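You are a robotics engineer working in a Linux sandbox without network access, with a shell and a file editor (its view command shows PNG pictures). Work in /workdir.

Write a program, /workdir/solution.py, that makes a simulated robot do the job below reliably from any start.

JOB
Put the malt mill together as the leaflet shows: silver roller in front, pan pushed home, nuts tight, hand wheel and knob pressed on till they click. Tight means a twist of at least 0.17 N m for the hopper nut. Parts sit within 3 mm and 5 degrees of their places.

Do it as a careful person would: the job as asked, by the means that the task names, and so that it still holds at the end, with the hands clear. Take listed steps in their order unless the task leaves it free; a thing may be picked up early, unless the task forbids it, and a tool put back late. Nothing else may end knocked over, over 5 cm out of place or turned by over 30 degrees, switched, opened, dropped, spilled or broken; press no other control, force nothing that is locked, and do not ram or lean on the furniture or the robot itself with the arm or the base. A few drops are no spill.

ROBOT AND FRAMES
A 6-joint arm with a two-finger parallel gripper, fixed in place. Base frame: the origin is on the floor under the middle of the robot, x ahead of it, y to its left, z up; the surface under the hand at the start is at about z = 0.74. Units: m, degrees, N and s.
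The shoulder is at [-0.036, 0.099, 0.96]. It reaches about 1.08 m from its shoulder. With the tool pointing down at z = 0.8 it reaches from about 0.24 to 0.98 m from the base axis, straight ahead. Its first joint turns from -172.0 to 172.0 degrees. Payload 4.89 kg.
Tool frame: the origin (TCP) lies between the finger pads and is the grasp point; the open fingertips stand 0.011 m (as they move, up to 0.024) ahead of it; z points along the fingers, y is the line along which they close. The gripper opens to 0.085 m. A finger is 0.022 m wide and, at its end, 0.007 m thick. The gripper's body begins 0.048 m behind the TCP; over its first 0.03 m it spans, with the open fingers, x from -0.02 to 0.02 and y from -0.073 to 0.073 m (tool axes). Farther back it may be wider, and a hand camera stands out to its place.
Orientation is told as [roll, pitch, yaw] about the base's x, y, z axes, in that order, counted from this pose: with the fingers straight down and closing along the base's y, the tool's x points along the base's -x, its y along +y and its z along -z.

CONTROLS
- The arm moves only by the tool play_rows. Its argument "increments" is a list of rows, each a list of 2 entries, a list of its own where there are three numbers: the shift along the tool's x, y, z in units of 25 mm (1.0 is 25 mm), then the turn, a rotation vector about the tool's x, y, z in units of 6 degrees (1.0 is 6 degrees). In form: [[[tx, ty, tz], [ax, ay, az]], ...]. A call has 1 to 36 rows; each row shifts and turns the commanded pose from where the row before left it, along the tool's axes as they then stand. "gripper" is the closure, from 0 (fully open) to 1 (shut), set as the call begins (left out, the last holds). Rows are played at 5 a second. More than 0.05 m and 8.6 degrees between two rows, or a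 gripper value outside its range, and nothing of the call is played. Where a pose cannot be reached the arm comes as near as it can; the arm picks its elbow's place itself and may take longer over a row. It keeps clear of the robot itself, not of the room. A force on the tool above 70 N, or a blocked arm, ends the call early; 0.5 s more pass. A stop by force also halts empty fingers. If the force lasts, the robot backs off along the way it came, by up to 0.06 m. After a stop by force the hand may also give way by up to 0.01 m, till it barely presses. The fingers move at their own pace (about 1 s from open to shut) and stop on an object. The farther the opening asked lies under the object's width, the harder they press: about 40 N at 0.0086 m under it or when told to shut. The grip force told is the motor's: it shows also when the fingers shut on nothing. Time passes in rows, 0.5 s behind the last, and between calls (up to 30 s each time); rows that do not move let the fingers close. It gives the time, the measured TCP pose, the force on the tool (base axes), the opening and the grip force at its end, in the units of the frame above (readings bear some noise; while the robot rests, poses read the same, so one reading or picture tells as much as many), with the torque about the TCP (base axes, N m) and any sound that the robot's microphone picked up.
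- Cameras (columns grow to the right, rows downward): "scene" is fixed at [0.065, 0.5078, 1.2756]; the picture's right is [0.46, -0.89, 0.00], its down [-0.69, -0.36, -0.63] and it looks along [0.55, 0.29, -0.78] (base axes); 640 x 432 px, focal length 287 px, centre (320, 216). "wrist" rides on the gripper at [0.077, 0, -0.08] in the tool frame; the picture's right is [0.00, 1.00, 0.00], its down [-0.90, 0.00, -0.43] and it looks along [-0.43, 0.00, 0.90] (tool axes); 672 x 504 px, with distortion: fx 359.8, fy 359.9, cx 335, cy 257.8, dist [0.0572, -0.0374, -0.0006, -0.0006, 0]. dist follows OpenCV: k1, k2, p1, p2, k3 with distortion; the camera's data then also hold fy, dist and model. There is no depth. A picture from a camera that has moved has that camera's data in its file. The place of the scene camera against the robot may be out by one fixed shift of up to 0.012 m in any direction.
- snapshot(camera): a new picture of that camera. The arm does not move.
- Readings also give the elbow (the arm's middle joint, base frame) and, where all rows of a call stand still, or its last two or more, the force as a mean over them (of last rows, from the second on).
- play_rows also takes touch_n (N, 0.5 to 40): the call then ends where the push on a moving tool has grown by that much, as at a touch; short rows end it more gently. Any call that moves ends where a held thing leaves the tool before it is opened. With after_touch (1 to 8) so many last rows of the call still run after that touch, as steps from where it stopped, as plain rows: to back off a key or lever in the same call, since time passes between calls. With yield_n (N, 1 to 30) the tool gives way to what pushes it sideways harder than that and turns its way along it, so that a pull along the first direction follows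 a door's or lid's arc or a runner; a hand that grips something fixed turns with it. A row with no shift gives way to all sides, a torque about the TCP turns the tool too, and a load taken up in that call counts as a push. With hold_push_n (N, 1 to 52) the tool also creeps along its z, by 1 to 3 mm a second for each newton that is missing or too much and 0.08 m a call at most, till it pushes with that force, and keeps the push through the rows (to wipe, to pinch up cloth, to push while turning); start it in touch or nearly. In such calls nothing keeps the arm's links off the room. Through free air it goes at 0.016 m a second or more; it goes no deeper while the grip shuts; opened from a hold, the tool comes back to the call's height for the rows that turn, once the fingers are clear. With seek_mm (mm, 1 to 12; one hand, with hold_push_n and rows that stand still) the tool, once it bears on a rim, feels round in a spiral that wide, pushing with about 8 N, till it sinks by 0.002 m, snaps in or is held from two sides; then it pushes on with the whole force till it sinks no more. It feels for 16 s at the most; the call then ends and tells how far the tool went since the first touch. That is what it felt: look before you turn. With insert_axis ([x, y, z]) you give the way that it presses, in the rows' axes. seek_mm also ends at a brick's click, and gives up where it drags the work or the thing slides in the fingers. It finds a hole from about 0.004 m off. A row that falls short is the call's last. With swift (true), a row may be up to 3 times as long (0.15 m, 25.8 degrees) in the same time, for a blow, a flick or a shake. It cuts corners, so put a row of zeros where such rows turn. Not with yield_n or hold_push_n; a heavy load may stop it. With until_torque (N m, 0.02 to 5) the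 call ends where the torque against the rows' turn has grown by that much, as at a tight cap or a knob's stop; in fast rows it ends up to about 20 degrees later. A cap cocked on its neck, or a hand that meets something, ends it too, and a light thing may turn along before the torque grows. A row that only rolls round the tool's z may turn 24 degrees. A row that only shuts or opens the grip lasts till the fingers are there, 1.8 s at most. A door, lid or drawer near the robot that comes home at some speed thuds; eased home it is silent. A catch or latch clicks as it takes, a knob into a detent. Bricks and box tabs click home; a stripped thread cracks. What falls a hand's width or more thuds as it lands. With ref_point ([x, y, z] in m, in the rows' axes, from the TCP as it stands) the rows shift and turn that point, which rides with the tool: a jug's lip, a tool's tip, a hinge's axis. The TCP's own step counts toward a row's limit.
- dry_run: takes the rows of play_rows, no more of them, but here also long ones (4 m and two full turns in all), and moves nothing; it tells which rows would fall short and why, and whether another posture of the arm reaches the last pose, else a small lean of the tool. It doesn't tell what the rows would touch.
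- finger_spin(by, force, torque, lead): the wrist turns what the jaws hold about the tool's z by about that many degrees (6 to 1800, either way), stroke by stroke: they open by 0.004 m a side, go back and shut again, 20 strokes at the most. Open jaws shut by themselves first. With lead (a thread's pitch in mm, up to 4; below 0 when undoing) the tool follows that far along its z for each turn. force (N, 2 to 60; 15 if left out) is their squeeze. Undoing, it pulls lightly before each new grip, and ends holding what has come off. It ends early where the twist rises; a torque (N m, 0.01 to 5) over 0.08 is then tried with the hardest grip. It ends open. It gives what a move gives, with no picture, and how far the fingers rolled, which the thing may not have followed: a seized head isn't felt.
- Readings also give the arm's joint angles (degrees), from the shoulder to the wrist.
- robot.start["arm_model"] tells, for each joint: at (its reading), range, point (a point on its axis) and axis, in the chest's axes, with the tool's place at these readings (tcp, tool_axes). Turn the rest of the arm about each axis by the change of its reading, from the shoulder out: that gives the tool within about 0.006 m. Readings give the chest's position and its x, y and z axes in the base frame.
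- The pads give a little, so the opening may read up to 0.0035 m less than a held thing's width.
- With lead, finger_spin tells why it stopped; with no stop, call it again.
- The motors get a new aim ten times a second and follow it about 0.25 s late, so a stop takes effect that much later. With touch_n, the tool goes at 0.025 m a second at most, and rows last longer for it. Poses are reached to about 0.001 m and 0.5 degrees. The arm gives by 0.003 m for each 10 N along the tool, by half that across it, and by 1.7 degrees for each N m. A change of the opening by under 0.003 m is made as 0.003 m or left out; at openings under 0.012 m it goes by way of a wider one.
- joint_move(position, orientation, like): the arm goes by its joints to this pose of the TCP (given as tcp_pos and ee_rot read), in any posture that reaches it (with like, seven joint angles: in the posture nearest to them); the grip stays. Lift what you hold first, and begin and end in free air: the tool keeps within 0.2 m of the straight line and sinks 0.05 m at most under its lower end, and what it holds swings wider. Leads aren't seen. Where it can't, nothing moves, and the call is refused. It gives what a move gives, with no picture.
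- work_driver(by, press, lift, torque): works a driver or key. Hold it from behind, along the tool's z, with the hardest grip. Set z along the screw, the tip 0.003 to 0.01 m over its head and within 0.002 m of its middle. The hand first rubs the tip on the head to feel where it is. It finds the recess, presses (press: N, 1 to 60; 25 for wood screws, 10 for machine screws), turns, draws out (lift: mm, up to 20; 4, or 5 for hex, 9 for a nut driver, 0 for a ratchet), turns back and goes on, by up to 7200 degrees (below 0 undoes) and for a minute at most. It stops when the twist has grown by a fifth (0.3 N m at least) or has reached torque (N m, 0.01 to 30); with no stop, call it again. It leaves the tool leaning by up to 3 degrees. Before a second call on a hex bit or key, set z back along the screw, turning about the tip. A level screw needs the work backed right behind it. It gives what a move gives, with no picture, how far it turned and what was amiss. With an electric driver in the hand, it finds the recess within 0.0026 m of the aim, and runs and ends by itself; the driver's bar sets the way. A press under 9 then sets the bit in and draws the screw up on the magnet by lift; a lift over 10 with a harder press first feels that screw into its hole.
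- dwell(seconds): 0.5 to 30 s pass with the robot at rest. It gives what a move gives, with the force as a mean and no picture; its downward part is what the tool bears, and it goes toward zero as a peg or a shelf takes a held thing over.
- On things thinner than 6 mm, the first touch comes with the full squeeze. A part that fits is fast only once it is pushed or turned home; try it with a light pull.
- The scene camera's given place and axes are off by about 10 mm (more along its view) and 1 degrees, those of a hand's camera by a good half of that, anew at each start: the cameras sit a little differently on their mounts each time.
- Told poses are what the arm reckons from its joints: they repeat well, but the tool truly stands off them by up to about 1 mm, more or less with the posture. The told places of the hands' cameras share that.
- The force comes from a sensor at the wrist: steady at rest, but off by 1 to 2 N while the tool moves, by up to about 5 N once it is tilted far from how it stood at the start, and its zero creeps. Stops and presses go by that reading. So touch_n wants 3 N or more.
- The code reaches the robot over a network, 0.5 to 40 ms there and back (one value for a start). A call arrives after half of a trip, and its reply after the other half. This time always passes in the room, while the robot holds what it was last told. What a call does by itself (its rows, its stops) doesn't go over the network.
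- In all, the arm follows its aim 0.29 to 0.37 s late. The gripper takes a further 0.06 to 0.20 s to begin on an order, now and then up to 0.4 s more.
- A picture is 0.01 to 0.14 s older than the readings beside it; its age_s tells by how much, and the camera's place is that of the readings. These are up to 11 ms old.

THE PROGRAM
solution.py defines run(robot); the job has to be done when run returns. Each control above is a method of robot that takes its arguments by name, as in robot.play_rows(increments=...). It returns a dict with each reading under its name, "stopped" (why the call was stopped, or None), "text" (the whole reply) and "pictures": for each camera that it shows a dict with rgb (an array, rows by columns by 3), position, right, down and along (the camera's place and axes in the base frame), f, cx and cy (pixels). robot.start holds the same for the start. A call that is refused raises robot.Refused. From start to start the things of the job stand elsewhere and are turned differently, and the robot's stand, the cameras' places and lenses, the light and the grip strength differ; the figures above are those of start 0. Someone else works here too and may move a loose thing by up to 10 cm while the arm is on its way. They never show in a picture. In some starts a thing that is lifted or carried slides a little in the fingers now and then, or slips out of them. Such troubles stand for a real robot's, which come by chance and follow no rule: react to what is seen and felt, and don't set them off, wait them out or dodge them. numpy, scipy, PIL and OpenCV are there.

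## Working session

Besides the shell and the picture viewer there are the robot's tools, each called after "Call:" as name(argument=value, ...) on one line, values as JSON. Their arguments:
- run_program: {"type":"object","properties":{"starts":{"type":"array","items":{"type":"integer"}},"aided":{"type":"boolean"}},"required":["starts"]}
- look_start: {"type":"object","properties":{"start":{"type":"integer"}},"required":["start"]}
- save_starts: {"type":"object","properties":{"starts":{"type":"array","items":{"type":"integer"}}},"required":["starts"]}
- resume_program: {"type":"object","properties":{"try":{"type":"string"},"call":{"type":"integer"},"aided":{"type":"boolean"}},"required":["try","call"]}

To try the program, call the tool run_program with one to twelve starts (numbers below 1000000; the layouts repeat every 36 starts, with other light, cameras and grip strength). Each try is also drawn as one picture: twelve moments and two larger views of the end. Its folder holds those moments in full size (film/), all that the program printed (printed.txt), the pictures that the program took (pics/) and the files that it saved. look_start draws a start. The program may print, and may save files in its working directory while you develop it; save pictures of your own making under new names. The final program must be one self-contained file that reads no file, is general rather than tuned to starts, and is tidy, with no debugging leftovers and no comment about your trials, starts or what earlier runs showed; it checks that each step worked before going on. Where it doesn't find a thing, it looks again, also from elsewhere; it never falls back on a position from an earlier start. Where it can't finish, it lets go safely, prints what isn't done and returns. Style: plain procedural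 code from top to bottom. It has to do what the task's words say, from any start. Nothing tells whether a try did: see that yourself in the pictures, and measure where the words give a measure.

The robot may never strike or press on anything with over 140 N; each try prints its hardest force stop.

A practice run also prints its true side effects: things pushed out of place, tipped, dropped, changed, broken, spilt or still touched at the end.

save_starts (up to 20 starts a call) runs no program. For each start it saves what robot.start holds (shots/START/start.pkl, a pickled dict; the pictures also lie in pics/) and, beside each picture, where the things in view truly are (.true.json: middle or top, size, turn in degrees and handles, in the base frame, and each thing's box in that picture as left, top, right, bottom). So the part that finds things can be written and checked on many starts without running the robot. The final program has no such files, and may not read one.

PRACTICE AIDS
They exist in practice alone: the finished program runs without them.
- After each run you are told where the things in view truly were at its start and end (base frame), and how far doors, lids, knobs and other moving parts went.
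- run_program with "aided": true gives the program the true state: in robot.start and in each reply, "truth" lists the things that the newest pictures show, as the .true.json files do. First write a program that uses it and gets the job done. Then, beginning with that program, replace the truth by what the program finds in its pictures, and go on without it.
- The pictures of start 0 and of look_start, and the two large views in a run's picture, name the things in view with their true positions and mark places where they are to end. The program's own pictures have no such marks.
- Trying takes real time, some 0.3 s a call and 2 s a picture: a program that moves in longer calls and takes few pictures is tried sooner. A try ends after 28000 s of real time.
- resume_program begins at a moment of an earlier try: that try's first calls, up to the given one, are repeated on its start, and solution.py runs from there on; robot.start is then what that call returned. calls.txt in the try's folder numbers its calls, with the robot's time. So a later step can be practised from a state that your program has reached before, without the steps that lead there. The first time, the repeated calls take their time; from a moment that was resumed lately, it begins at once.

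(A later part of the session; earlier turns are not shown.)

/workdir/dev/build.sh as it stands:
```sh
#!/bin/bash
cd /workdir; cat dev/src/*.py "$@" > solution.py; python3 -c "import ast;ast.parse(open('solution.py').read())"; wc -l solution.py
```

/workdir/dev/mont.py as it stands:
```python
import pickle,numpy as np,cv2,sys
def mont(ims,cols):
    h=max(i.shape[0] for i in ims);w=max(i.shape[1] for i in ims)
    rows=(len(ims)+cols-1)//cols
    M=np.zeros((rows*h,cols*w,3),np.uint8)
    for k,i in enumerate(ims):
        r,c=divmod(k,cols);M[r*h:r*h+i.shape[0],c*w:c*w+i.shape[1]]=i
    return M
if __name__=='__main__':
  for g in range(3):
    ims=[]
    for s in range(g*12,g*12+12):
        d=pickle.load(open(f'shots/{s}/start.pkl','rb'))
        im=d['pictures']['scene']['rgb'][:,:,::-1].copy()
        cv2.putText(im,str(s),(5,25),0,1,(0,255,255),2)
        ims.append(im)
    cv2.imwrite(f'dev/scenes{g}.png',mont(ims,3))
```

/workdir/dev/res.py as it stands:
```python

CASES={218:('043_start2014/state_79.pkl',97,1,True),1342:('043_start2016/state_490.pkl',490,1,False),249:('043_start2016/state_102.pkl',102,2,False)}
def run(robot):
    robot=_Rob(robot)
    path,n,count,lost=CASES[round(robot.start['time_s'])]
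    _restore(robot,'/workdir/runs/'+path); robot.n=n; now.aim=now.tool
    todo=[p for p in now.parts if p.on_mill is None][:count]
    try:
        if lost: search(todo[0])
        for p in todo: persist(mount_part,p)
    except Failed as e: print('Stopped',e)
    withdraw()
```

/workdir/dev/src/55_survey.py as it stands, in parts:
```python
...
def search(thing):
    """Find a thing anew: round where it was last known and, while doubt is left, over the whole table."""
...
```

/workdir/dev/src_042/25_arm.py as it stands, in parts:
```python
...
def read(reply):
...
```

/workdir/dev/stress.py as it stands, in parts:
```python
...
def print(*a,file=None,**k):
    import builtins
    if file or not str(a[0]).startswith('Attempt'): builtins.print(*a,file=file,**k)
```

Call:
resume_program(try="043_start2016", call=102)

```text
start 2016: the program ran to its end; ended at 367 s after 53 calls; force stops 0; side effects: none; picture: runs/047_start2016/film.png
truly, at the start (base frame, m): mill frame middle [0.434, 0.632, 0.808], turned 132.0 degrees; grist pan middle [0.172, 0.571, 0.761], turned -66.0 degrees; drive roller middle [0.59, 0.418, 0.762], turned -161.0 degrees; idle roller middle [0.661, 0.466, 0.762], turned -161.0 degrees; bearing keeper middle [0.409, 0.417, 0.755], turned -35.0 degrees; bearing keeper middle [0.45, 0.372, 0.755], turned 142.0 degrees; malt hopper middle [0.312, 0.882, 0.777], turned -107.0 degrees; finger guard middle [0.085, 0.678, 0.751], turned 65.0 degrees; hopper lid middle [0.029, 0.952, 0.753], turned -166.0 degrees; hopper nut middle [0.244, 0.493, 0.752], turned 148.0 degrees; hopper nut middle [0.314, 0.597, 0.752], turned -80.0 degrees; hand wheel middle [0.494, 0.232, 0.76], turned 112.0 degrees; roller knob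 middle [0.167, 0.801, 0.753], turned -26.0 degrees
truly, at the end (base frame, m): mill frame middle [0.454, 0.572, 0.808], turned -34.0 degrees; grist pan middle [0.445, 0.559, 0.773], turned -34.0 degrees; drive roller middle [0.455, 0.551, 0.825], turned 56.0 degrees; idle roller middle [0.454, 0.591, 0.825], turned -124.0 degrees; bearing keeper middle [0.409, 0.417, 0.755], turned -35.0 degrees; bearing keeper middle [0.45, 0.372, 0.755], turned 142.0 degrees; malt hopper middle [0.312, 0.882, 0.777], turned -107.0 degrees; finger guard middle [0.085, 0.678, 0.751], turned 65.0 degrees; hopper lid middle [0.029, 0.952, 0.753], turned -166.0 degrees; hopper nut middle [0.244, 0.493, 0.752], turned 148.0 degrees; hopper nut middle [0.323, 0.603, 0.752], turned -78.0 degrees; hand wheel middle [0.494, 0.232, 0.76], turned 112.0 degrees; roller knob middle [0.167, 0.801, 0.753], turned -26.0 degrees
```

```bash
cd /workdir && grep -v "   fit\|odd\|poses\| look\|stray\| 0\.[0-9][0-9] 0\.[0-9][0-9] " runs/046_start2016/log.txt | cut -c1-140 | head -40; cat > /tmp/w.py <<'EOF'
import glob,re,collections,numpy as np,sys
H=collections.defaultdict(list)
for f in sorted(sum((glob.glob('/workdir/runs/%s_*/log.txt'%r) for r in sys.argv[1:]),[])):
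    part=None;w=None
    for l in open(f):
        m=re.search(r'> (mount_part|face_frame) ([a-z ]+) #',l)
        if m: part=m.group(2);w='fit'
        m=re.search(r'SHIFT ([a-z ]+) w ([-\d.]+)',l)
        if m: part,w=m.group(1),m.group(2)
        if 'plan ' in l and 'None' not in l: w='fit'
        m=re.search(r"touch_n': 14.0.* w ([\d.]+)",l)
        if m: H[part,w].append(float(m.group(1)))
for k,v in sorted(H.items()): print(k,len(v),min(v),np.median(v),max(v))
EOF
python3 /tmp/w.py 031 032 035 037 038 039 040 041 042 043 046
```

```text
1341.8 > mount_part hopper #490 cpu 1
1341.8 plan hopper None
1341.8 > plan_shift hopper #490 cpu 1
1341.8 SHIFT hopper w -54 to tilt 57
1341.8 > take #490 cpu 2
1354.8 #495 11 {'touch_n': 8.0} F [-0.3, 0.0, -0.1] w 72.0  
1357.1 TROUBLE hopper [-366.0, 158.0, 84.0] the fingers missed the hopper
1357.1 > clear_hand #498 cpu 3
1360.5 #499 8 {'touch_n': 12.0} F [-0.5, 0.9, -1.1] w 71.6  
1360.5 > find_mill #499 cpu 3
1366.8 > search hopper #502 cpu 4
1377.2 > examine hopper #508 cpu 20
1440.4 > examine hopper #532 cpu 83
1481.2 FOUND hopper [-363.0, 159.0, 40.0] tilt 57
1481.2 > mount_part hopper #538 cpu 89
1481.2 plan hopper None
1481.2 > plan_shift hopper #538 cpu 89
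1481.2 SHIFT hopper w -54 to tilt 57
1481.2 > take #538 cpu 91
1501.9 #543 10 {'touch_n': 8.0} F [-0.6, 1.1, 0.0] w 71.2  
1505.2 #546 6 {'touch_n': 14.0} F [-0.8, 1.1, -2.1] w 54.3  
1505.2    tight [-0.2, -0.4, -0.5, -0.0, -0.0, 0.0] 0.30
1505.2    in hand [0.4, 1.1, -1.5, 2.2, -0.7, 1.2] 0.73
1505.2 > set_down #547 cpu 92
1516.8 #549 26 {'touch_n': 6.0} F [-1.0, 2.3, 0.4] w 54.3 stopped in row 25: the force on the tool changed by as much as was asked; the comm
1518.3 #550 6 {'touch_n': 6.0} F [-0.7, 2.2, 0.0] w 54.3 stopped in row 5: force on the tool chang 
1518.3 > release #550 cpu 92
1520.9 > search hopper #552 cpu 92
1532.2 > examine hopper #559 cpu 128
1573.6 FOUND hopper [-225.0, 146.0, 40.0] tilt 57
1573.6 plan hopper 2.11
1573.6 > take #565 cpu 135
1590.9 #570 10 {'touch_n': 8.0} F [1.5, 0.3, 0.3] w 72.4  
1594.2 #573 6 {'touch_n': 14.0} F [1.8, 0.3, -1.5] w 54.0  
1594.2    tight [0.0, 0.5, -0.0, -0.0, 0.0, 0.0] 0.84
1594.2    in hand [0.0, 0.5, -0.0, -0.0, 0.0, 0.0] 0.84
1594.2 > line_up #574 cpu 137
1606.0    tight [-0.2, 0.2, -0.2, -0.0, -0.0, -0.0] 0.79
1606.0    in hand [-0.2, 0.2, -0.2, -0.0, -0.0, -0.0] 0.79
1613.3 #579 26 {'touch_n': 12.0} F [-1.4, 1.7, 7.8] w 54.0  
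('black roller', '32') 1 31.6 31.6 31.6
('black roller', 'fit') 139 31.1 31.6 32.0
('guard', '11.2') 5 12.0 12.0 12.1
('guard', '14.4') 4 14.7 14.75 14.9
('guard', '3.5') 1 4.0 4.0 4.0
('guard', 'fit') 112 11.8 12.0 12.2
('hand wheel', '22') 32 21.5 21.6 22.1
('hand wheel', '80') 1 79.9 79.9 79.9
('hand wheel', 'fit') 102 21.8 22.0 22.1
('hopper', '-54') 1 54.3 54.3 54.3
('hopper', '2.8') 14 2.6 2.9 2.9
('hopper', '54') 35 53.8 54.0 54.1
('hopper', 'fit') 111 53.8 54.0 54.4
('keeper', '22') 6 21.9 22.1 22.1
('keeper', '29') 2 29.6 29.6 29.6
('keeper', '42.4') 9 42.4 42.7 42.7
('keeper', '68') 24 67.8 68.0 68.1
('keeper', 'fit') 254 11.5 22.0 22.1
('knob', '28') 25 27.2 27.7 28.2
('knob', 'fit') 128 17.5 27.65 28.2
('lid', '18') 10 17.5 17.6 18.2
('lid', '56') 1 55.9 55.9 55.9
('lid', 'fit') 105 17.5 17.9 18.2
('nut', '25') 34 24.3 24.8 25.3
('nut', 'fit') 213 24.3 24.8 25.0
('pan', '10.8') 2 12.0 12.0 12.0
('pan', '2.4') 1 2.9 2.9 2.9
('pan', '41.7') 6 41.9 42.0 42.3
('pan', '54.6') 1 55.2 55.2 55.2
('pan', 'fit') 139 11.2 12.0 12.2
('silver roller', '32') 3 31.2 31.4 31.5
('silver roller', 'fit') 132 22.0 31.6 32.1
```

Call:
save_starts(starts=[3000,3001,3002,3003,3004,3005,3006,3007,3008,3009,3010,3011,3012,3013,3014,3015,3016,3017,3018,3019])

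```text
shots/3000: start.pkl, pics/000_scene.true.json, pics/000_wrist.true.json
shots/3001: start.pkl, pics/000_scene.true.json, pics/000_wrist.true.json
shots/3002: start.pkl, pics/000_scene.true.json, pics/000_wrist.true.json
shots/3003: start.pkl, pics/000_scene.true.json, pics/000_wrist.true.json
shots/3004: start.pkl, pics/000_scene.true.json, pics/000_wrist.true.json
shots/3005: start.pkl, pics/000_scene.true.json, pics/000_wrist.true.json
shots/3006: start.pkl, pics/000_scene.true.json, pics/000_wrist.true.json
shots/3007: start.pkl, pics/000_scene.true.json, pics/000_wrist.true.json
shots/3008: start.pkl, pics/000_scene.true.json, pics/000_wrist.true.json
shots/3009: start.pkl, pics/000_scene.true.json, pics/000_wrist.true.json
shots/3010: start.pkl, pics/000_scene.true.json, pics/000_wrist.true.json
shots/3011: start.pkl, pics/000_scene.true.json, pics/000_wrist.true.json
shots/3012: start.pkl, pics/000_scene.true.json, pics/000_wrist.true.json
shots/3013: start.pkl, pics/000_scene.true.json, pics/000_wrist.true.json
shots/3014: start.pkl, pics/000_scene.true.json, pics/000_wrist.true.json
shots/3015: start.pkl, pics/000_scene.true.json, pics/000_wrist.true.json
shots/3016: start.pkl, pics/000_scene.true.json, pics/000_wrist.true.json
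shots/3017: start.pkl, pics/000_scene.true.json, pics/000_wrist.true.json
shots/3018: start.pkl, pics/000_scene.true.json, pics/000_wrist.true.json
shots/3019: start.pkl, pics/000_scene.true.json, pics/000_wrist.true.json
```

```bash
cd /workdir; ls shots/3000 shots/3000/pics; ls runs/043_start2016/pics | head -4; df -h /workdir | tail -1
```

```text
shots/3000:
pics
start.pkl

shots/3000/pics:
000_scene.json
000_scene.png
000_scene.true.json
000_wrist.json
000_wrist.png
000_wrist.true.json
000_scene.json
000_scene.png
000_wrist.json
000_wrist.png
/dev/vda        252G   12G   70G  15% /
```

```bash
cd /workdir && cat > dev/cam.py <<'EOF'
exec(open('/workdir/dev/load.py').read())
import json,re
def feats(png):
    rgb=cv2.imread(png)[:,:,::-1].astype(np.float32);g=rgb.mean(2)
    sm=cv2.GaussianBlur(rgb,(0,0),0.6);grain=np.linalg.norm(np.diff(cv2.blur(sm,(1,3)),axis=1),axis=2);noise=np.percentile(grain,35)
    s=cv2.GaussianBlur(g,(0,0),0.6);gx,gy=cv2.Sobel(s,-1,1,0)/8,cv2.Sobel(s,-1,0,1)/8;m=np.hypot(gx,gy)
    c=cv2.morphologyEx(cv2.GaussianBlur(g,(0,0),1),cv2.MORPH_GRADIENT,np.ones((9,9)))
    peak=(m>=cv2.dilate(m,np.ones((3,3))))&(c>max(30,np.percentile(c,90)));peak[:330]=False
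    width=np.percentile(c[peak]/m[peak],30)
    blue=(rgb[...,2]>rgb[...,0]*1.1)&(g>30)
    t=np.median(rgb[blue],axis=0) if blue.sum()>5000 else np.zeros(3)
    return noise,width,t
rows=[]
for p in sum((glob.glob(a) for a in sys.argv[1:]),[]):
    n,w,t=feats(p+'/pics/000_wrist.png');rows.append((n*w/max(t.mean(),1)*100,p.split('/')[-1],n,w,t))
rows.sort(key=lambda r:-r[0])
for r in rows[:int(__import__('os').environ.get('N',14))]: print('%.1f %s noise %.2f width %.2f table'%r[:4],r[4].round(),'b/r %.2f'%(r[4][2]/max(r[4][0],1)))
a=np.array([(r[0],r[2],r[3],r[4].mean(),r[4][2]/max(r[4][0],1)) for r in rows]);print(len(a));print(np.percentile(a,[0,10,50,90,100],axis=0).round(2))
EOF
python3 dev/cam.py 'runs/03[789]_*' 'runs/04[0-3]_*'; N=4 python3 dev/cam.py 'shots/30[01]?'
```

```text
5.3 038_start76 noise 2.10 width 2.58 table [ 87. 103. 119.] b/r 1.37
4.7 041_start735876 noise 1.55 width 2.92 table [ 80.  96. 112.] b/r 1.40
4.4 040_start124 noise 1.50 width 2.91 table [ 89. 100. 110.] b/r 1.24
4.2 043_start2014 noise 1.64 width 2.69 table [ 96. 104. 113.] b/r 1.18
4.2 041_start770250 noise 1.59 width 2.30 table [79. 87. 94.] b/r 1.19
4.2 043_start2016 noise 1.63 width 3.23 table [109. 125. 144.] b/r 1.32
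4.2 040_start121 noise 1.52 width 2.43 table [79. 88. 99.] b/r 1.25
4.1 039_start93 noise 1.31 width 2.75 table [ 75.  87. 100.] b/r 1.33
4.0 040_start96 noise 1.63 width 2.67 table [ 99. 111. 120.] b/r 1.21
3.9 038_start73 noise 1.89 width 2.72 table [113. 131. 150.] b/r 1.33
3.8 037_start642 noise 1.38 width 2.43 table [79. 87. 96.] b/r 1.22
3.8 042_start782991 noise 1.30 width 2.91 table [ 86.  99. 110.] b/r 1.28
3.8 043_start2020 noise 1.51 width 2.35 table [ 84.  94. 104.] b/r 1.24
3.6 043_start2019 noise 1.66 width 2.46 table [ 99. 114. 130.] b/r 1.31
84
[[  1.08   0.48   2.2   63.33   1.11]
 [  1.47   0.58   2.31  85.43   1.18]
 [  2.3    0.9    2.62 101.83   1.29]
 [  3.95   1.54   3.05 126.23   1.37]
 [  5.27   2.1    3.33 153.67   1.44]]
4.1 3007 noise 1.52 width 2.41 table [ 78.  90. 103.] b/r 1.32
3.8 3005 noise 1.23 width 2.65 table [76. 86. 97.] b/r 1.28
3.5 3000 noise 1.14 width 2.80 table [ 78.  90. 103.] b/r 1.32
3.5 3012 noise 1.33 width 3.04 table [100. 117. 130.] b/r 1.30
20
[[  1.43   0.49   2.23  67.67   1.23]
 [  1.58   0.57   2.27  77.5    1.25]
 [  2.67   1.01   2.44  95.67   1.29]
 [  3.56   1.33   2.96 125.4    1.34]
 [  4.07   1.52   3.16 131.     1.38]]
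```

Call:
save_starts(starts=[3020,3021,3022,3023,3024,3025,3026,3027,3028,3029,3030,3031,3032,3033,3034,3035,3036,3037,3038,3039])

```text
shots/3020: start.pkl, pics/000_scene.true.json, pics/000_wrist.true.json
shots/3021: start.pkl, pics/000_scene.true.json, pics/000_wrist.true.json
shots/3022: start.pkl, pics/000_scene.true.json, pics/000_wrist.true.json
shots/3023: start.pkl, pics/000_scene.true.json, pics/000_wrist.true.json
shots/3024: start.pkl, pics/000_scene.true.json, pics/000_wrist.true.json
shots/3025: start.pkl, pics/000_scene.true.json, pics/000_wrist.true.json
shots/3026: start.pkl, pics/000_scene.true.json, pics/000_wrist.true.json
shots/3027: start.pkl, pics/000_scene.true.json, pics/000_wrist.true.json
shots/3028: start.pkl, pics/000_scene.true.json, pics/000_wrist.true.json
shots/3029: start.pkl, pics/000_scene.true.json, pics/000_wrist.true.json
shots/3030: start.pkl, pics/000_scene.true.json, pics/000_wrist.true.json
shots/3031: start.pkl, pics/000_scene.true.json, pics/000_wrist.true.json
shots/3032: start.pkl, pics/000_scene.true.json, pics/000_wrist.true.json
shots/3033: start.pkl, pics/000_scene.true.json, pics/000_wrist.true.json
shots/3034: start.pkl, pics/000_scene.true.json, pics/000_wrist.true.json
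shots/3035: start.pkl, pics/000_scene.true.json, pics/000_wrist.true.json
shots/3036: start.pkl, pics/000_scene.true.json, pics/000_wrist.true.json
shots/3037: start.pkl, pics/000_scene.true.json, pics/000_wrist.true.json
shots/3038: start.pkl, pics/000_scene.true.json, pics/000_wrist.true.json
shots/3039: start.pkl, pics/000_scene.true.json, pics/000_wrist.true.json
```

Call:
save_starts(starts=[3040,3041,3042,3043,3044,3045,3046,3047,3048,3049,3050,3051,3052,3053,3054,3055,3056,3057,3058,3059])

```text
shots/3040: start.pkl, pics/000_scene.true.json, pics/000_wrist.true.json
shots/3041: start.pkl, pics/000_scene.true.json, pics/000_wrist.true.json
shots/3042: start.pkl, pics/000_scene.true.json, pics/000_wrist.true.json
shots/3043: start.pkl, pics/000_scene.true.json, pics/000_wrist.true.json
shots/3044: start.pkl, pics/000_scene.true.json, pics/000_wrist.true.json
shots/3045: start.pkl, pics/000_scene.true.json, pics/000_wrist.true.json
shots/3046: start.pkl, pics/000_scene.true.json, pics/000_wrist.true.json
shots/3047: start.pkl, pics/000_scene.true.json, pics/000_wrist.true.json
shots/3048: start.pkl, pics/000_scene.true.json, pics/000_wrist.true.json
shots/3049: start.pkl, pics/000_scene.true.json, pics/000_wrist.true.json
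shots/3050: start.pkl, pics/000_scene.true.json, pics/000_wrist.true.json
shots/3051: start.pkl, pics/000_scene.true.json, pics/000_wrist.true.json
shots/3052: start.pkl, pics/000_scene.true.json, pics/000_wrist.true.json
shots/3053: start.pkl, pics/000_scene.true.json, pics/000_wrist.true.json
shots/3054: start.pkl, pics/000_scene.true.json, pics/000_wrist.true.json
shots/3055: start.pkl, pics/000_scene.true.json, pics/000_wrist.true.json
shots/3056: start.pkl, pics/000_scene.true.json, pics/000_wrist.true.json
shots/3057: start.pkl, pics/000_scene.true.json, pics/000_wrist.true.json
shots/3058: start.pkl, pics/000_scene.true.json, pics/000_wrist.true.json
shots/3059: start.pkl, pics/000_scene.true.json, pics/000_wrist.true.json
```

Call:
save_starts(starts=[3060,3061,3062,3063,3064,3065,3066,3067,3068,3069,3070,3071,3072,3073,3074,3075,3076,3077,3078,3079])

```text
shots/3060: start.pkl, pics/000_scene.true.json, pics/000_wrist.true.json
shots/3061: start.pkl, pics/000_scene.true.json, pics/000_wrist.true.json
shots/3062: start.pkl, pics/000_scene.true.json, pics/000_wrist.true.json
shots/3063: start.pkl, pics/000_scene.true.json, pics/000_wrist.true.json
shots/3064: start.pkl, pics/000_scene.true.json, pics/000_wrist.true.json
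shots/3065: start.pkl, pics/000_scene.true.json, pics/000_wrist.true.json
shots/3066: start.pkl, pics/000_scene.true.json, pics/000_wrist.true.json
shots/3067: start.pkl, pics/000_scene.true.json, pics/000_wrist.true.json
shots/3068: start.pkl, pics/000_scene.true.json, pics/000_wrist.true.json
shots/3069: start.pkl, pics/000_scene.true.json, pics/000_wrist.true.json
shots/3070: start.pkl, pics/000_scene.true.json, pics/000_wrist.true.json
shots/3071: start.pkl, pics/000_scene.true.json, pics/000_wrist.true.json
shots/3072: start.pkl, pics/000_scene.true.json, pics/000_wrist.true.json
shots/3073: start.pkl, pics/000_scene.true.json, pics/000_wrist.true.json
shots/3074: start.pkl, pics/000_scene.true.json, pics/000_wrist.true.json
shots/3075: start.pkl, pics/000_scene.true.json, pics/000_wrist.true.json
shots/3076: start.pkl, pics/000_scene.true.json, pics/000_wrist.true.json
shots/3077: start.pkl, pics/000_scene.true.json, pics/000_wrist.true.json
shots/3078: start.pkl, pics/000_scene.true.json, pics/000_wrist.true.json
shots/3079: start.pkl, pics/000_scene.true.json, pics/000_wrist.true.json
```

Call:
save_starts(starts=[3080,3081,3082,3083,3084,3085,3086,3087,3088,3089,3090,3091,3092,3093,3094,3095,3096,3097,3098,3099])

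```text
shots/3080: start.pkl, pics/000_scene.true.json, pics/000_wrist.true.json
shots/3081: start.pkl, pics/000_scene.true.json, pics/000_wrist.true.json
shots/3082: start.pkl, pics/000_scene.true.json, pics/000_wrist.true.json
shots/3083: start.pkl, pics/000_scene.true.json, pics/000_wrist.true.json
shots/3084: start.pkl, pics/000_scene.true.json, pics/000_wrist.true.json
shots/3085: start.pkl, pics/000_scene.true.json, pics/000_wrist.true.json
shots/3086: start.pkl, pics/000_scene.true.json, pics/000_wrist.true.json
shots/3087: start.pkl, pics/000_scene.true.json, pics/000_wrist.true.json
shots/3088: start.pkl, pics/000_scene.true.json, pics/000_wrist.true.json
shots/3089: start.pkl, pics/000_scene.true.json, pics/000_wrist.true.json
shots/3090: start.pkl, pics/000_scene.true.json, pics/000_wrist.true.json
shots/3091: start.pkl, pics/000_scene.true.json, pics/000_wrist.true.json
shots/3092: start.pkl, pics/000_scene.true.json, pics/000_wrist.true.json
shots/3093: start.pkl, pics/000_scene.true.json, pics/000_wrist.true.json
shots/3094: start.pkl, pics/000_scene.true.json, pics/000_wrist.true.json
shots/3095: start.pkl, pics/000_scene.true.json, pics/000_wrist.true.json
shots/3096: start.pkl, pics/000_scene.true.json, pics/000_wrist.true.json
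shots/3097: start.pkl, pics/000_scene.true.json, pics/000_wrist.true.json
shots/3098: start.pkl, pics/000_scene.true.json, pics/000_wrist.true.json
shots/3099: start.pkl, pics/000_scene.true.json, pics/000_wrist.true.json
```

Call:
save_starts(starts=[3100,3101,3102,3103,3104,3105,3106,3107,3108,3109,3110,3111,3112,3113,3114,3115,3116,3117,3118,3119])

```text
shots/3100: start.pkl, pics/000_scene.true.json, pics/000_wrist.true.json
shots/3101: start.pkl, pics/000_scene.true.json, pics/000_wrist.true.json
shots/3102: start.pkl, pics/000_scene.true.json, pics/000_wrist.true.json
shots/3103: start.pkl, pics/000_scene.true.json, pics/000_wrist.true.json
shots/3104: start.pkl, pics/000_scene.true.json, pics/000_wrist.true.json
shots/3105: start.pkl, pics/000_scene.true.json, pics/000_wrist.true.json
shots/3106: start.pkl, pics/000_scene.true.json, pics/000_wrist.true.json
shots/3107: start.pkl, pics/000_scene.true.json, pics/000_wrist.true.json
shots/3108: start.pkl, pics/000_scene.true.json, pics/000_wrist.true.json
shots/3109: start.pkl, pics/000_scene.true.json, pics/000_wrist.true.json
shots/3110: start.pkl, pics/000_scene.true.json, pics/000_wrist.true.json
shots/3111: start.pkl, pics/000_scene.true.json, pics/000_wrist.true.json
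shots/3112: start.pkl, pics/000_scene.true.json, pics/000_wrist.true.json
shots/3113: start.pkl, pics/000_scene.true.json, pics/000_wrist.true.json
shots/3114: start.pkl, pics/000_scene.true.json, pics/000_wrist.true.json
shots/3115: start.pkl, pics/000_scene.true.json, pics/000_wrist.true.json
shots/3116: start.pkl, pics/000_scene.true.json, pics/000_wrist.true.json
shots/3117: start.pkl, pics/000_scene.true.json, pics/000_wrist.true.json
shots/3118: start.pkl, pics/000_scene.true.json, pics/000_wrist.true.json
shots/3119: start.pkl, pics/000_scene.true.json, pics/000_wrist.true.json
```

Call:
save_starts(starts=[3120,3121,3122,3123,3124,3125,3126,3127,3128,3129,3130,3131,3132,3133,3134,3135,3136,3137,3138,3139])

```text
shots/3120: start.pkl, pics/000_scene.true.json, pics/000_wrist.true.json
shots/3121: start.pkl, pics/000_scene.true.json, pics/000_wrist.true.json
shots/3122: start.pkl, pics/000_scene.true.json, pics/000_wrist.true.json
shots/3123: start.pkl, pics/000_scene.true.json, pics/000_wrist.true.json
shots/3124: start.pkl, pics/000_scene.true.json, pics/000_wrist.true.json
shots/3125: start.pkl, pics/000_scene.true.json, pics/000_wrist.true.json
shots/3126: start.pkl, pics/000_scene.true.json, pics/000_wrist.true.json
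shots/3127: start.pkl, pics/000_scene.true.json, pics/000_wrist.true.json
shots/3128: start.pkl, pics/000_scene.true.json, pics/000_wrist.true.json
shots/3129: start.pkl, pics/000_scene.true.json, pics/000_wrist.true.json
shots/3130: start.pkl, pics/000_scene.true.json, pics/000_wrist.true.json
shots/3131: start.pkl, pics/000_scene.true.json, pics/000_wrist.true.json
shots/3132: start.pkl, pics/000_scene.true.json, pics/000_wrist.true.json
shots/3133: start.pkl, pics/000_scene.true.json, pics/000_wrist.true.json
shots/3134: start.pkl, pics/000_scene.true.json, pics/000_wrist.true.json
shots/3135: start.pkl, pics/000_scene.true.json, pics/000_wrist.true.json
shots/3136: start.pkl, pics/000_scene.true.json, pics/000_wrist.true.json
shots/3137: start.pkl, pics/000_scene.true.json, pics/000_wrist.true.json
shots/3138: start.pkl, pics/000_scene.true.json, pics/000_wrist.true.json
shots/3139: start.pkl, pics/000_scene.true.json, pics/000_wrist.true.json
```

Call:
save_starts(starts=[3140,3141,3142,3143,3144,3145,3146,3147,3148,3149,3150,3151,3152,3153,3154,3155,3156,3157,3158,3159])

```text
shots/3140: start.pkl, pics/000_scene.true.json, pics/000_wrist.true.json
shots/3141: start.pkl, pics/000_scene.true.json, pics/000_wrist.true.json
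shots/3142: start.pkl, pics/000_scene.true.json, pics/000_wrist.true.json
shots/3143: start.pkl, pics/000_scene.true.json, pics/000_wrist.true.json
shots/3144: start.pkl, pics/000_scene.true.json, pics/000_wrist.true.json
shots/3145: start.pkl, pics/000_scene.true.json, pics/000_wrist.true.json
shots/3146: start.pkl, pics/000_scene.true.json, pics/000_wrist.true.json
shots/3147: start.pkl, pics/000_scene.true.json, pics/000_wrist.true.json
shots/3148: start.pkl, pics/000_scene.true.json, pics/000_wrist.true.json
shots/3149: start.pkl, pics/000_scene.true.json, pics/000_wrist.true.json
shots/3150: start.pkl, pics/000_scene.true.json, pics/000_wrist.true.json
shots/3151: start.pkl, pics/000_scene.true.json, pics/000_wrist.true.json
shots/3152: start.pkl, pics/000_scene.true.json, pics/000_wrist.true.json
shots/3153: start.pkl, pics/000_scene.true.json, pics/000_wrist.true.json
shots/3154: start.pkl, pics/000_scene.true.json, pics/000_wrist.true.json
shots/3155: start.pkl, pics/000_scene.true.json, pics/000_wrist.true.json
shots/3156: start.pkl, pics/000_scene.true.json, pics/000_wrist.true.json
shots/3157: start.pkl, pics/000_scene.true.json, pics/000_wrist.true.json
shots/3158: start.pkl, pics/000_scene.true.json, pics/000_wrist.true.json
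shots/3159: start.pkl, pics/000_scene.true.json, pics/000_wrist.true.json
```

Call:
save_starts(starts=[3160,3161,3162,3163,3164,3165,3166,3167,3168,3169,3170,3171,3172,3173,3174,3175,3176,3177,3178,3179])

```text
shots/3160: start.pkl, pics/000_scene.true.json, pics/000_wrist.true.json
shots/3161: start.pkl, pics/000_scene.true.json, pics/000_wrist.true.json
shots/3162: start.pkl, pics/000_scene.true.json, pics/000_wrist.true.json
shots/3163: start.pkl, pics/000_scene.true.json, pics/000_wrist.true.json
shots/3164: start.pkl, pics/000_scene.true.json, pics/000_wrist.true.json
shots/3165: start.pkl, pics/000_scene.true.json, pics/000_wrist.true.json
shots/3166: start.pkl, pics/000_scene.true.json, pics/000_wrist.true.json
shots/3167: start.pkl, pics/000_scene.true.json, pics/000_wrist.true.json
shots/3168: start.pkl, pics/000_scene.true.json, pics/000_wrist.true.json
shots/3169: start.pkl, pics/000_scene.true.json, pics/000_wrist.true.json
shots/3170: start.pkl, pics/000_scene.true.json, pics/000_wrist.true.json
shots/3171: start.pkl, pics/000_scene.true.json, pics/000_wrist.true.json
shots/3172: start.pkl, pics/000_scene.true.json, pics/000_wrist.true.json
shots/3173: start.pkl, pics/000_scene.true.json, pics/000_wrist.true.json
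shots/3174: start.pkl, pics/000_scene.true.json, pics/000_wrist.true.json
shots/3175: start.pkl, pics/000_scene.true.json, pics/000_wrist.true.json
shots/3176: start.pkl, pics/000_scene.true.json, pics/000_wrist.true.json
shots/3177: start.pkl, pics/000_scene.true.json, pics/000_wrist.true.json
shots/3178: start.pkl, pics/000_scene.true.json, pics/000_wrist.true.json
shots/3179: start.pkl, pics/000_scene.true.json, pics/000_wrist.true.json
```

```bash
cd /workdir && N=200 python3 dev/cam.py 'shots/3[01]??' > /tmp/cam.txt; head -10 /tmp/cam.txt; tail -6 /tmp/cam.txt; echo blur+noise; grep noise /tmp/cam.txt | awk '{print $4*($6-1.8),$0}' | sort -rn | head -8; echo cast; grep noise /tmp/cam.txt | sort -k14 -t' ' | awk '{print $NF,$0}' | sort -n | sed -n '1,4p;177,180p'; echo bright;  grep noise /tmp/cam.txt | tr -d '[]' | awk '{print $9,$0}' | sort -n | sed -n '1,3p;178,180p'
```

```text
5.1 3079 noise 1.66 width 3.28 table [ 91. 104. 122.] b/r 1.34
4.8 3032 noise 1.44 width 3.34 table [ 83. 102. 116.] b/r 1.40
4.7 3116 noise 1.50 width 2.84 table [ 78.  90. 106.] b/r 1.36
4.6 3077 noise 1.22 width 3.34 table [ 74.  89. 103.] b/r 1.39
4.5 3082 noise 1.40 width 3.07 table [ 81.  94. 113.] b/r 1.40
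4.4 3048 noise 1.53 width 2.92 table [ 88. 103. 113.] b/r 1.28
4.3 3130 noise 1.85 width 2.40 table [ 92. 105. 113.] b/r 1.23
4.1 3056 noise 1.80 width 2.27 table [ 85. 100. 111.] b/r 1.31
4.1 3117 noise 1.35 width 2.89 table [ 83.  97. 107.] b/r 1.29
4.1 3178 noise 1.54 width 3.11 table [101. 116. 135.] b/r 1.34
180
[[  1.12   0.49   2.18  62.67   1.12]
 [  1.43   0.58   2.31  83.97   1.22]
 [  2.44   0.91   2.58 100.5    1.3 ]
 [  3.77   1.42   3.02 122.13   1.38]
 [  5.15   1.85   3.4  147.67   1.42]]
blur+noise
2.4568 5.1 3079 noise 1.66 width 3.28 table [ 91. 104. 122.] b/r 1.34
2.2176 4.8 3032 noise 1.44 width 3.34 table [ 83. 102. 116.] b/r 1.40
2.0174 4.1 3178 noise 1.54 width 3.11 table [101. 116. 135.] b/r 1.34
1.8788 4.6 3077 noise 1.22 width 3.34 table [ 74.  89. 103.] b/r 1.39
1.824 3.9 3170 noise 1.14 width 3.40 table [ 89.  99. 110.] b/r 1.24
1.778 4.5 3082 noise 1.40 width 3.07 table [ 81.  94. 113.] b/r 1.40
1.7136 4.4 3048 noise 1.53 width 2.92 table [ 88. 103. 113.] b/r 1.28
1.6874 3.3 3101 noise 1.18 width 3.23 table [102. 118. 131.] b/r 1.28
cast
1.12 3.3 3114 noise 0.91 width 2.60 table [67. 72. 75.] b/r 1.12
1.14 2.4 3043 noise 1.09 width 2.55 table [106. 113. 121.] b/r 1.14
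1.14 2.5 3160 noise 0.86 width 2.64 table [84. 93. 96.] b/r 1.14
1.14 3.2 3076 noise 1.23 width 2.41 table [86. 92. 98.] b/r 1.14
1.41 1.5 3104 noise 0.68 width 2.57 table [ 95. 112. 134.] b/r 1.41
1.41 3.4 3065 noise 1.40 width 2.56 table [ 88. 104. 124.] b/r 1.41
1.42 2.1 3066 noise 0.92 width 2.71 table [ 98. 119. 139.] b/r 1.42
1.42 2.4 3179 noise 0.75 width 2.54 table [65. 78. 92.] b/r 1.42
bright
63. 2.5 3146 noise 0.64 width 2.41 table 55. 63. 70. b/r 1.27
68. 2.6 3001 noise 0.73 width 2.42 table 59. 68. 76. b/r 1.29
72. 1.9 3015 noise 0.57 width 2.41 table 65. 72. 82. b/r 1.26
133. 1.2 3132 noise 0.64 width 2.48 table 122. 133. 144. b/r 1.18
141. 1.2 3084 noise 0.71 width 2.43 table 121. 141. 161. b/r 1.33
147. 1.3 3038 noise 0.63 width 2.94 table 132. 147. 164. b/r 1.24
```

```bash
cd /workdir && dev/build.sh dev/dbg.py && cp -r dev/src dev/src_048 && cat dev/sum.sh
```

```text
2325 solution.py
#!/bin/bash
# sum.sh RUN : short summary of each try
for r in /workdir/runs/$1*; do echo "== $(basename $r) $(grep END $r/log.txt | cut -c1-40)"
grep -E 'TROUBLE|plan_shift|> seek|out of reach|crack|thud' $r/log.txt | sed 's/, / /g' | cut -c1-${W:-130}
awk '/seated/{n=split($0,a,/[][]/); split(a[2],v,/, /); d=sqrt(v[1]^2+v[2]^2+v[3]^2); if(d>2.0||a[3]+0<0.6) print}' $r/log.txt | sed 's/, / /g'
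done
```

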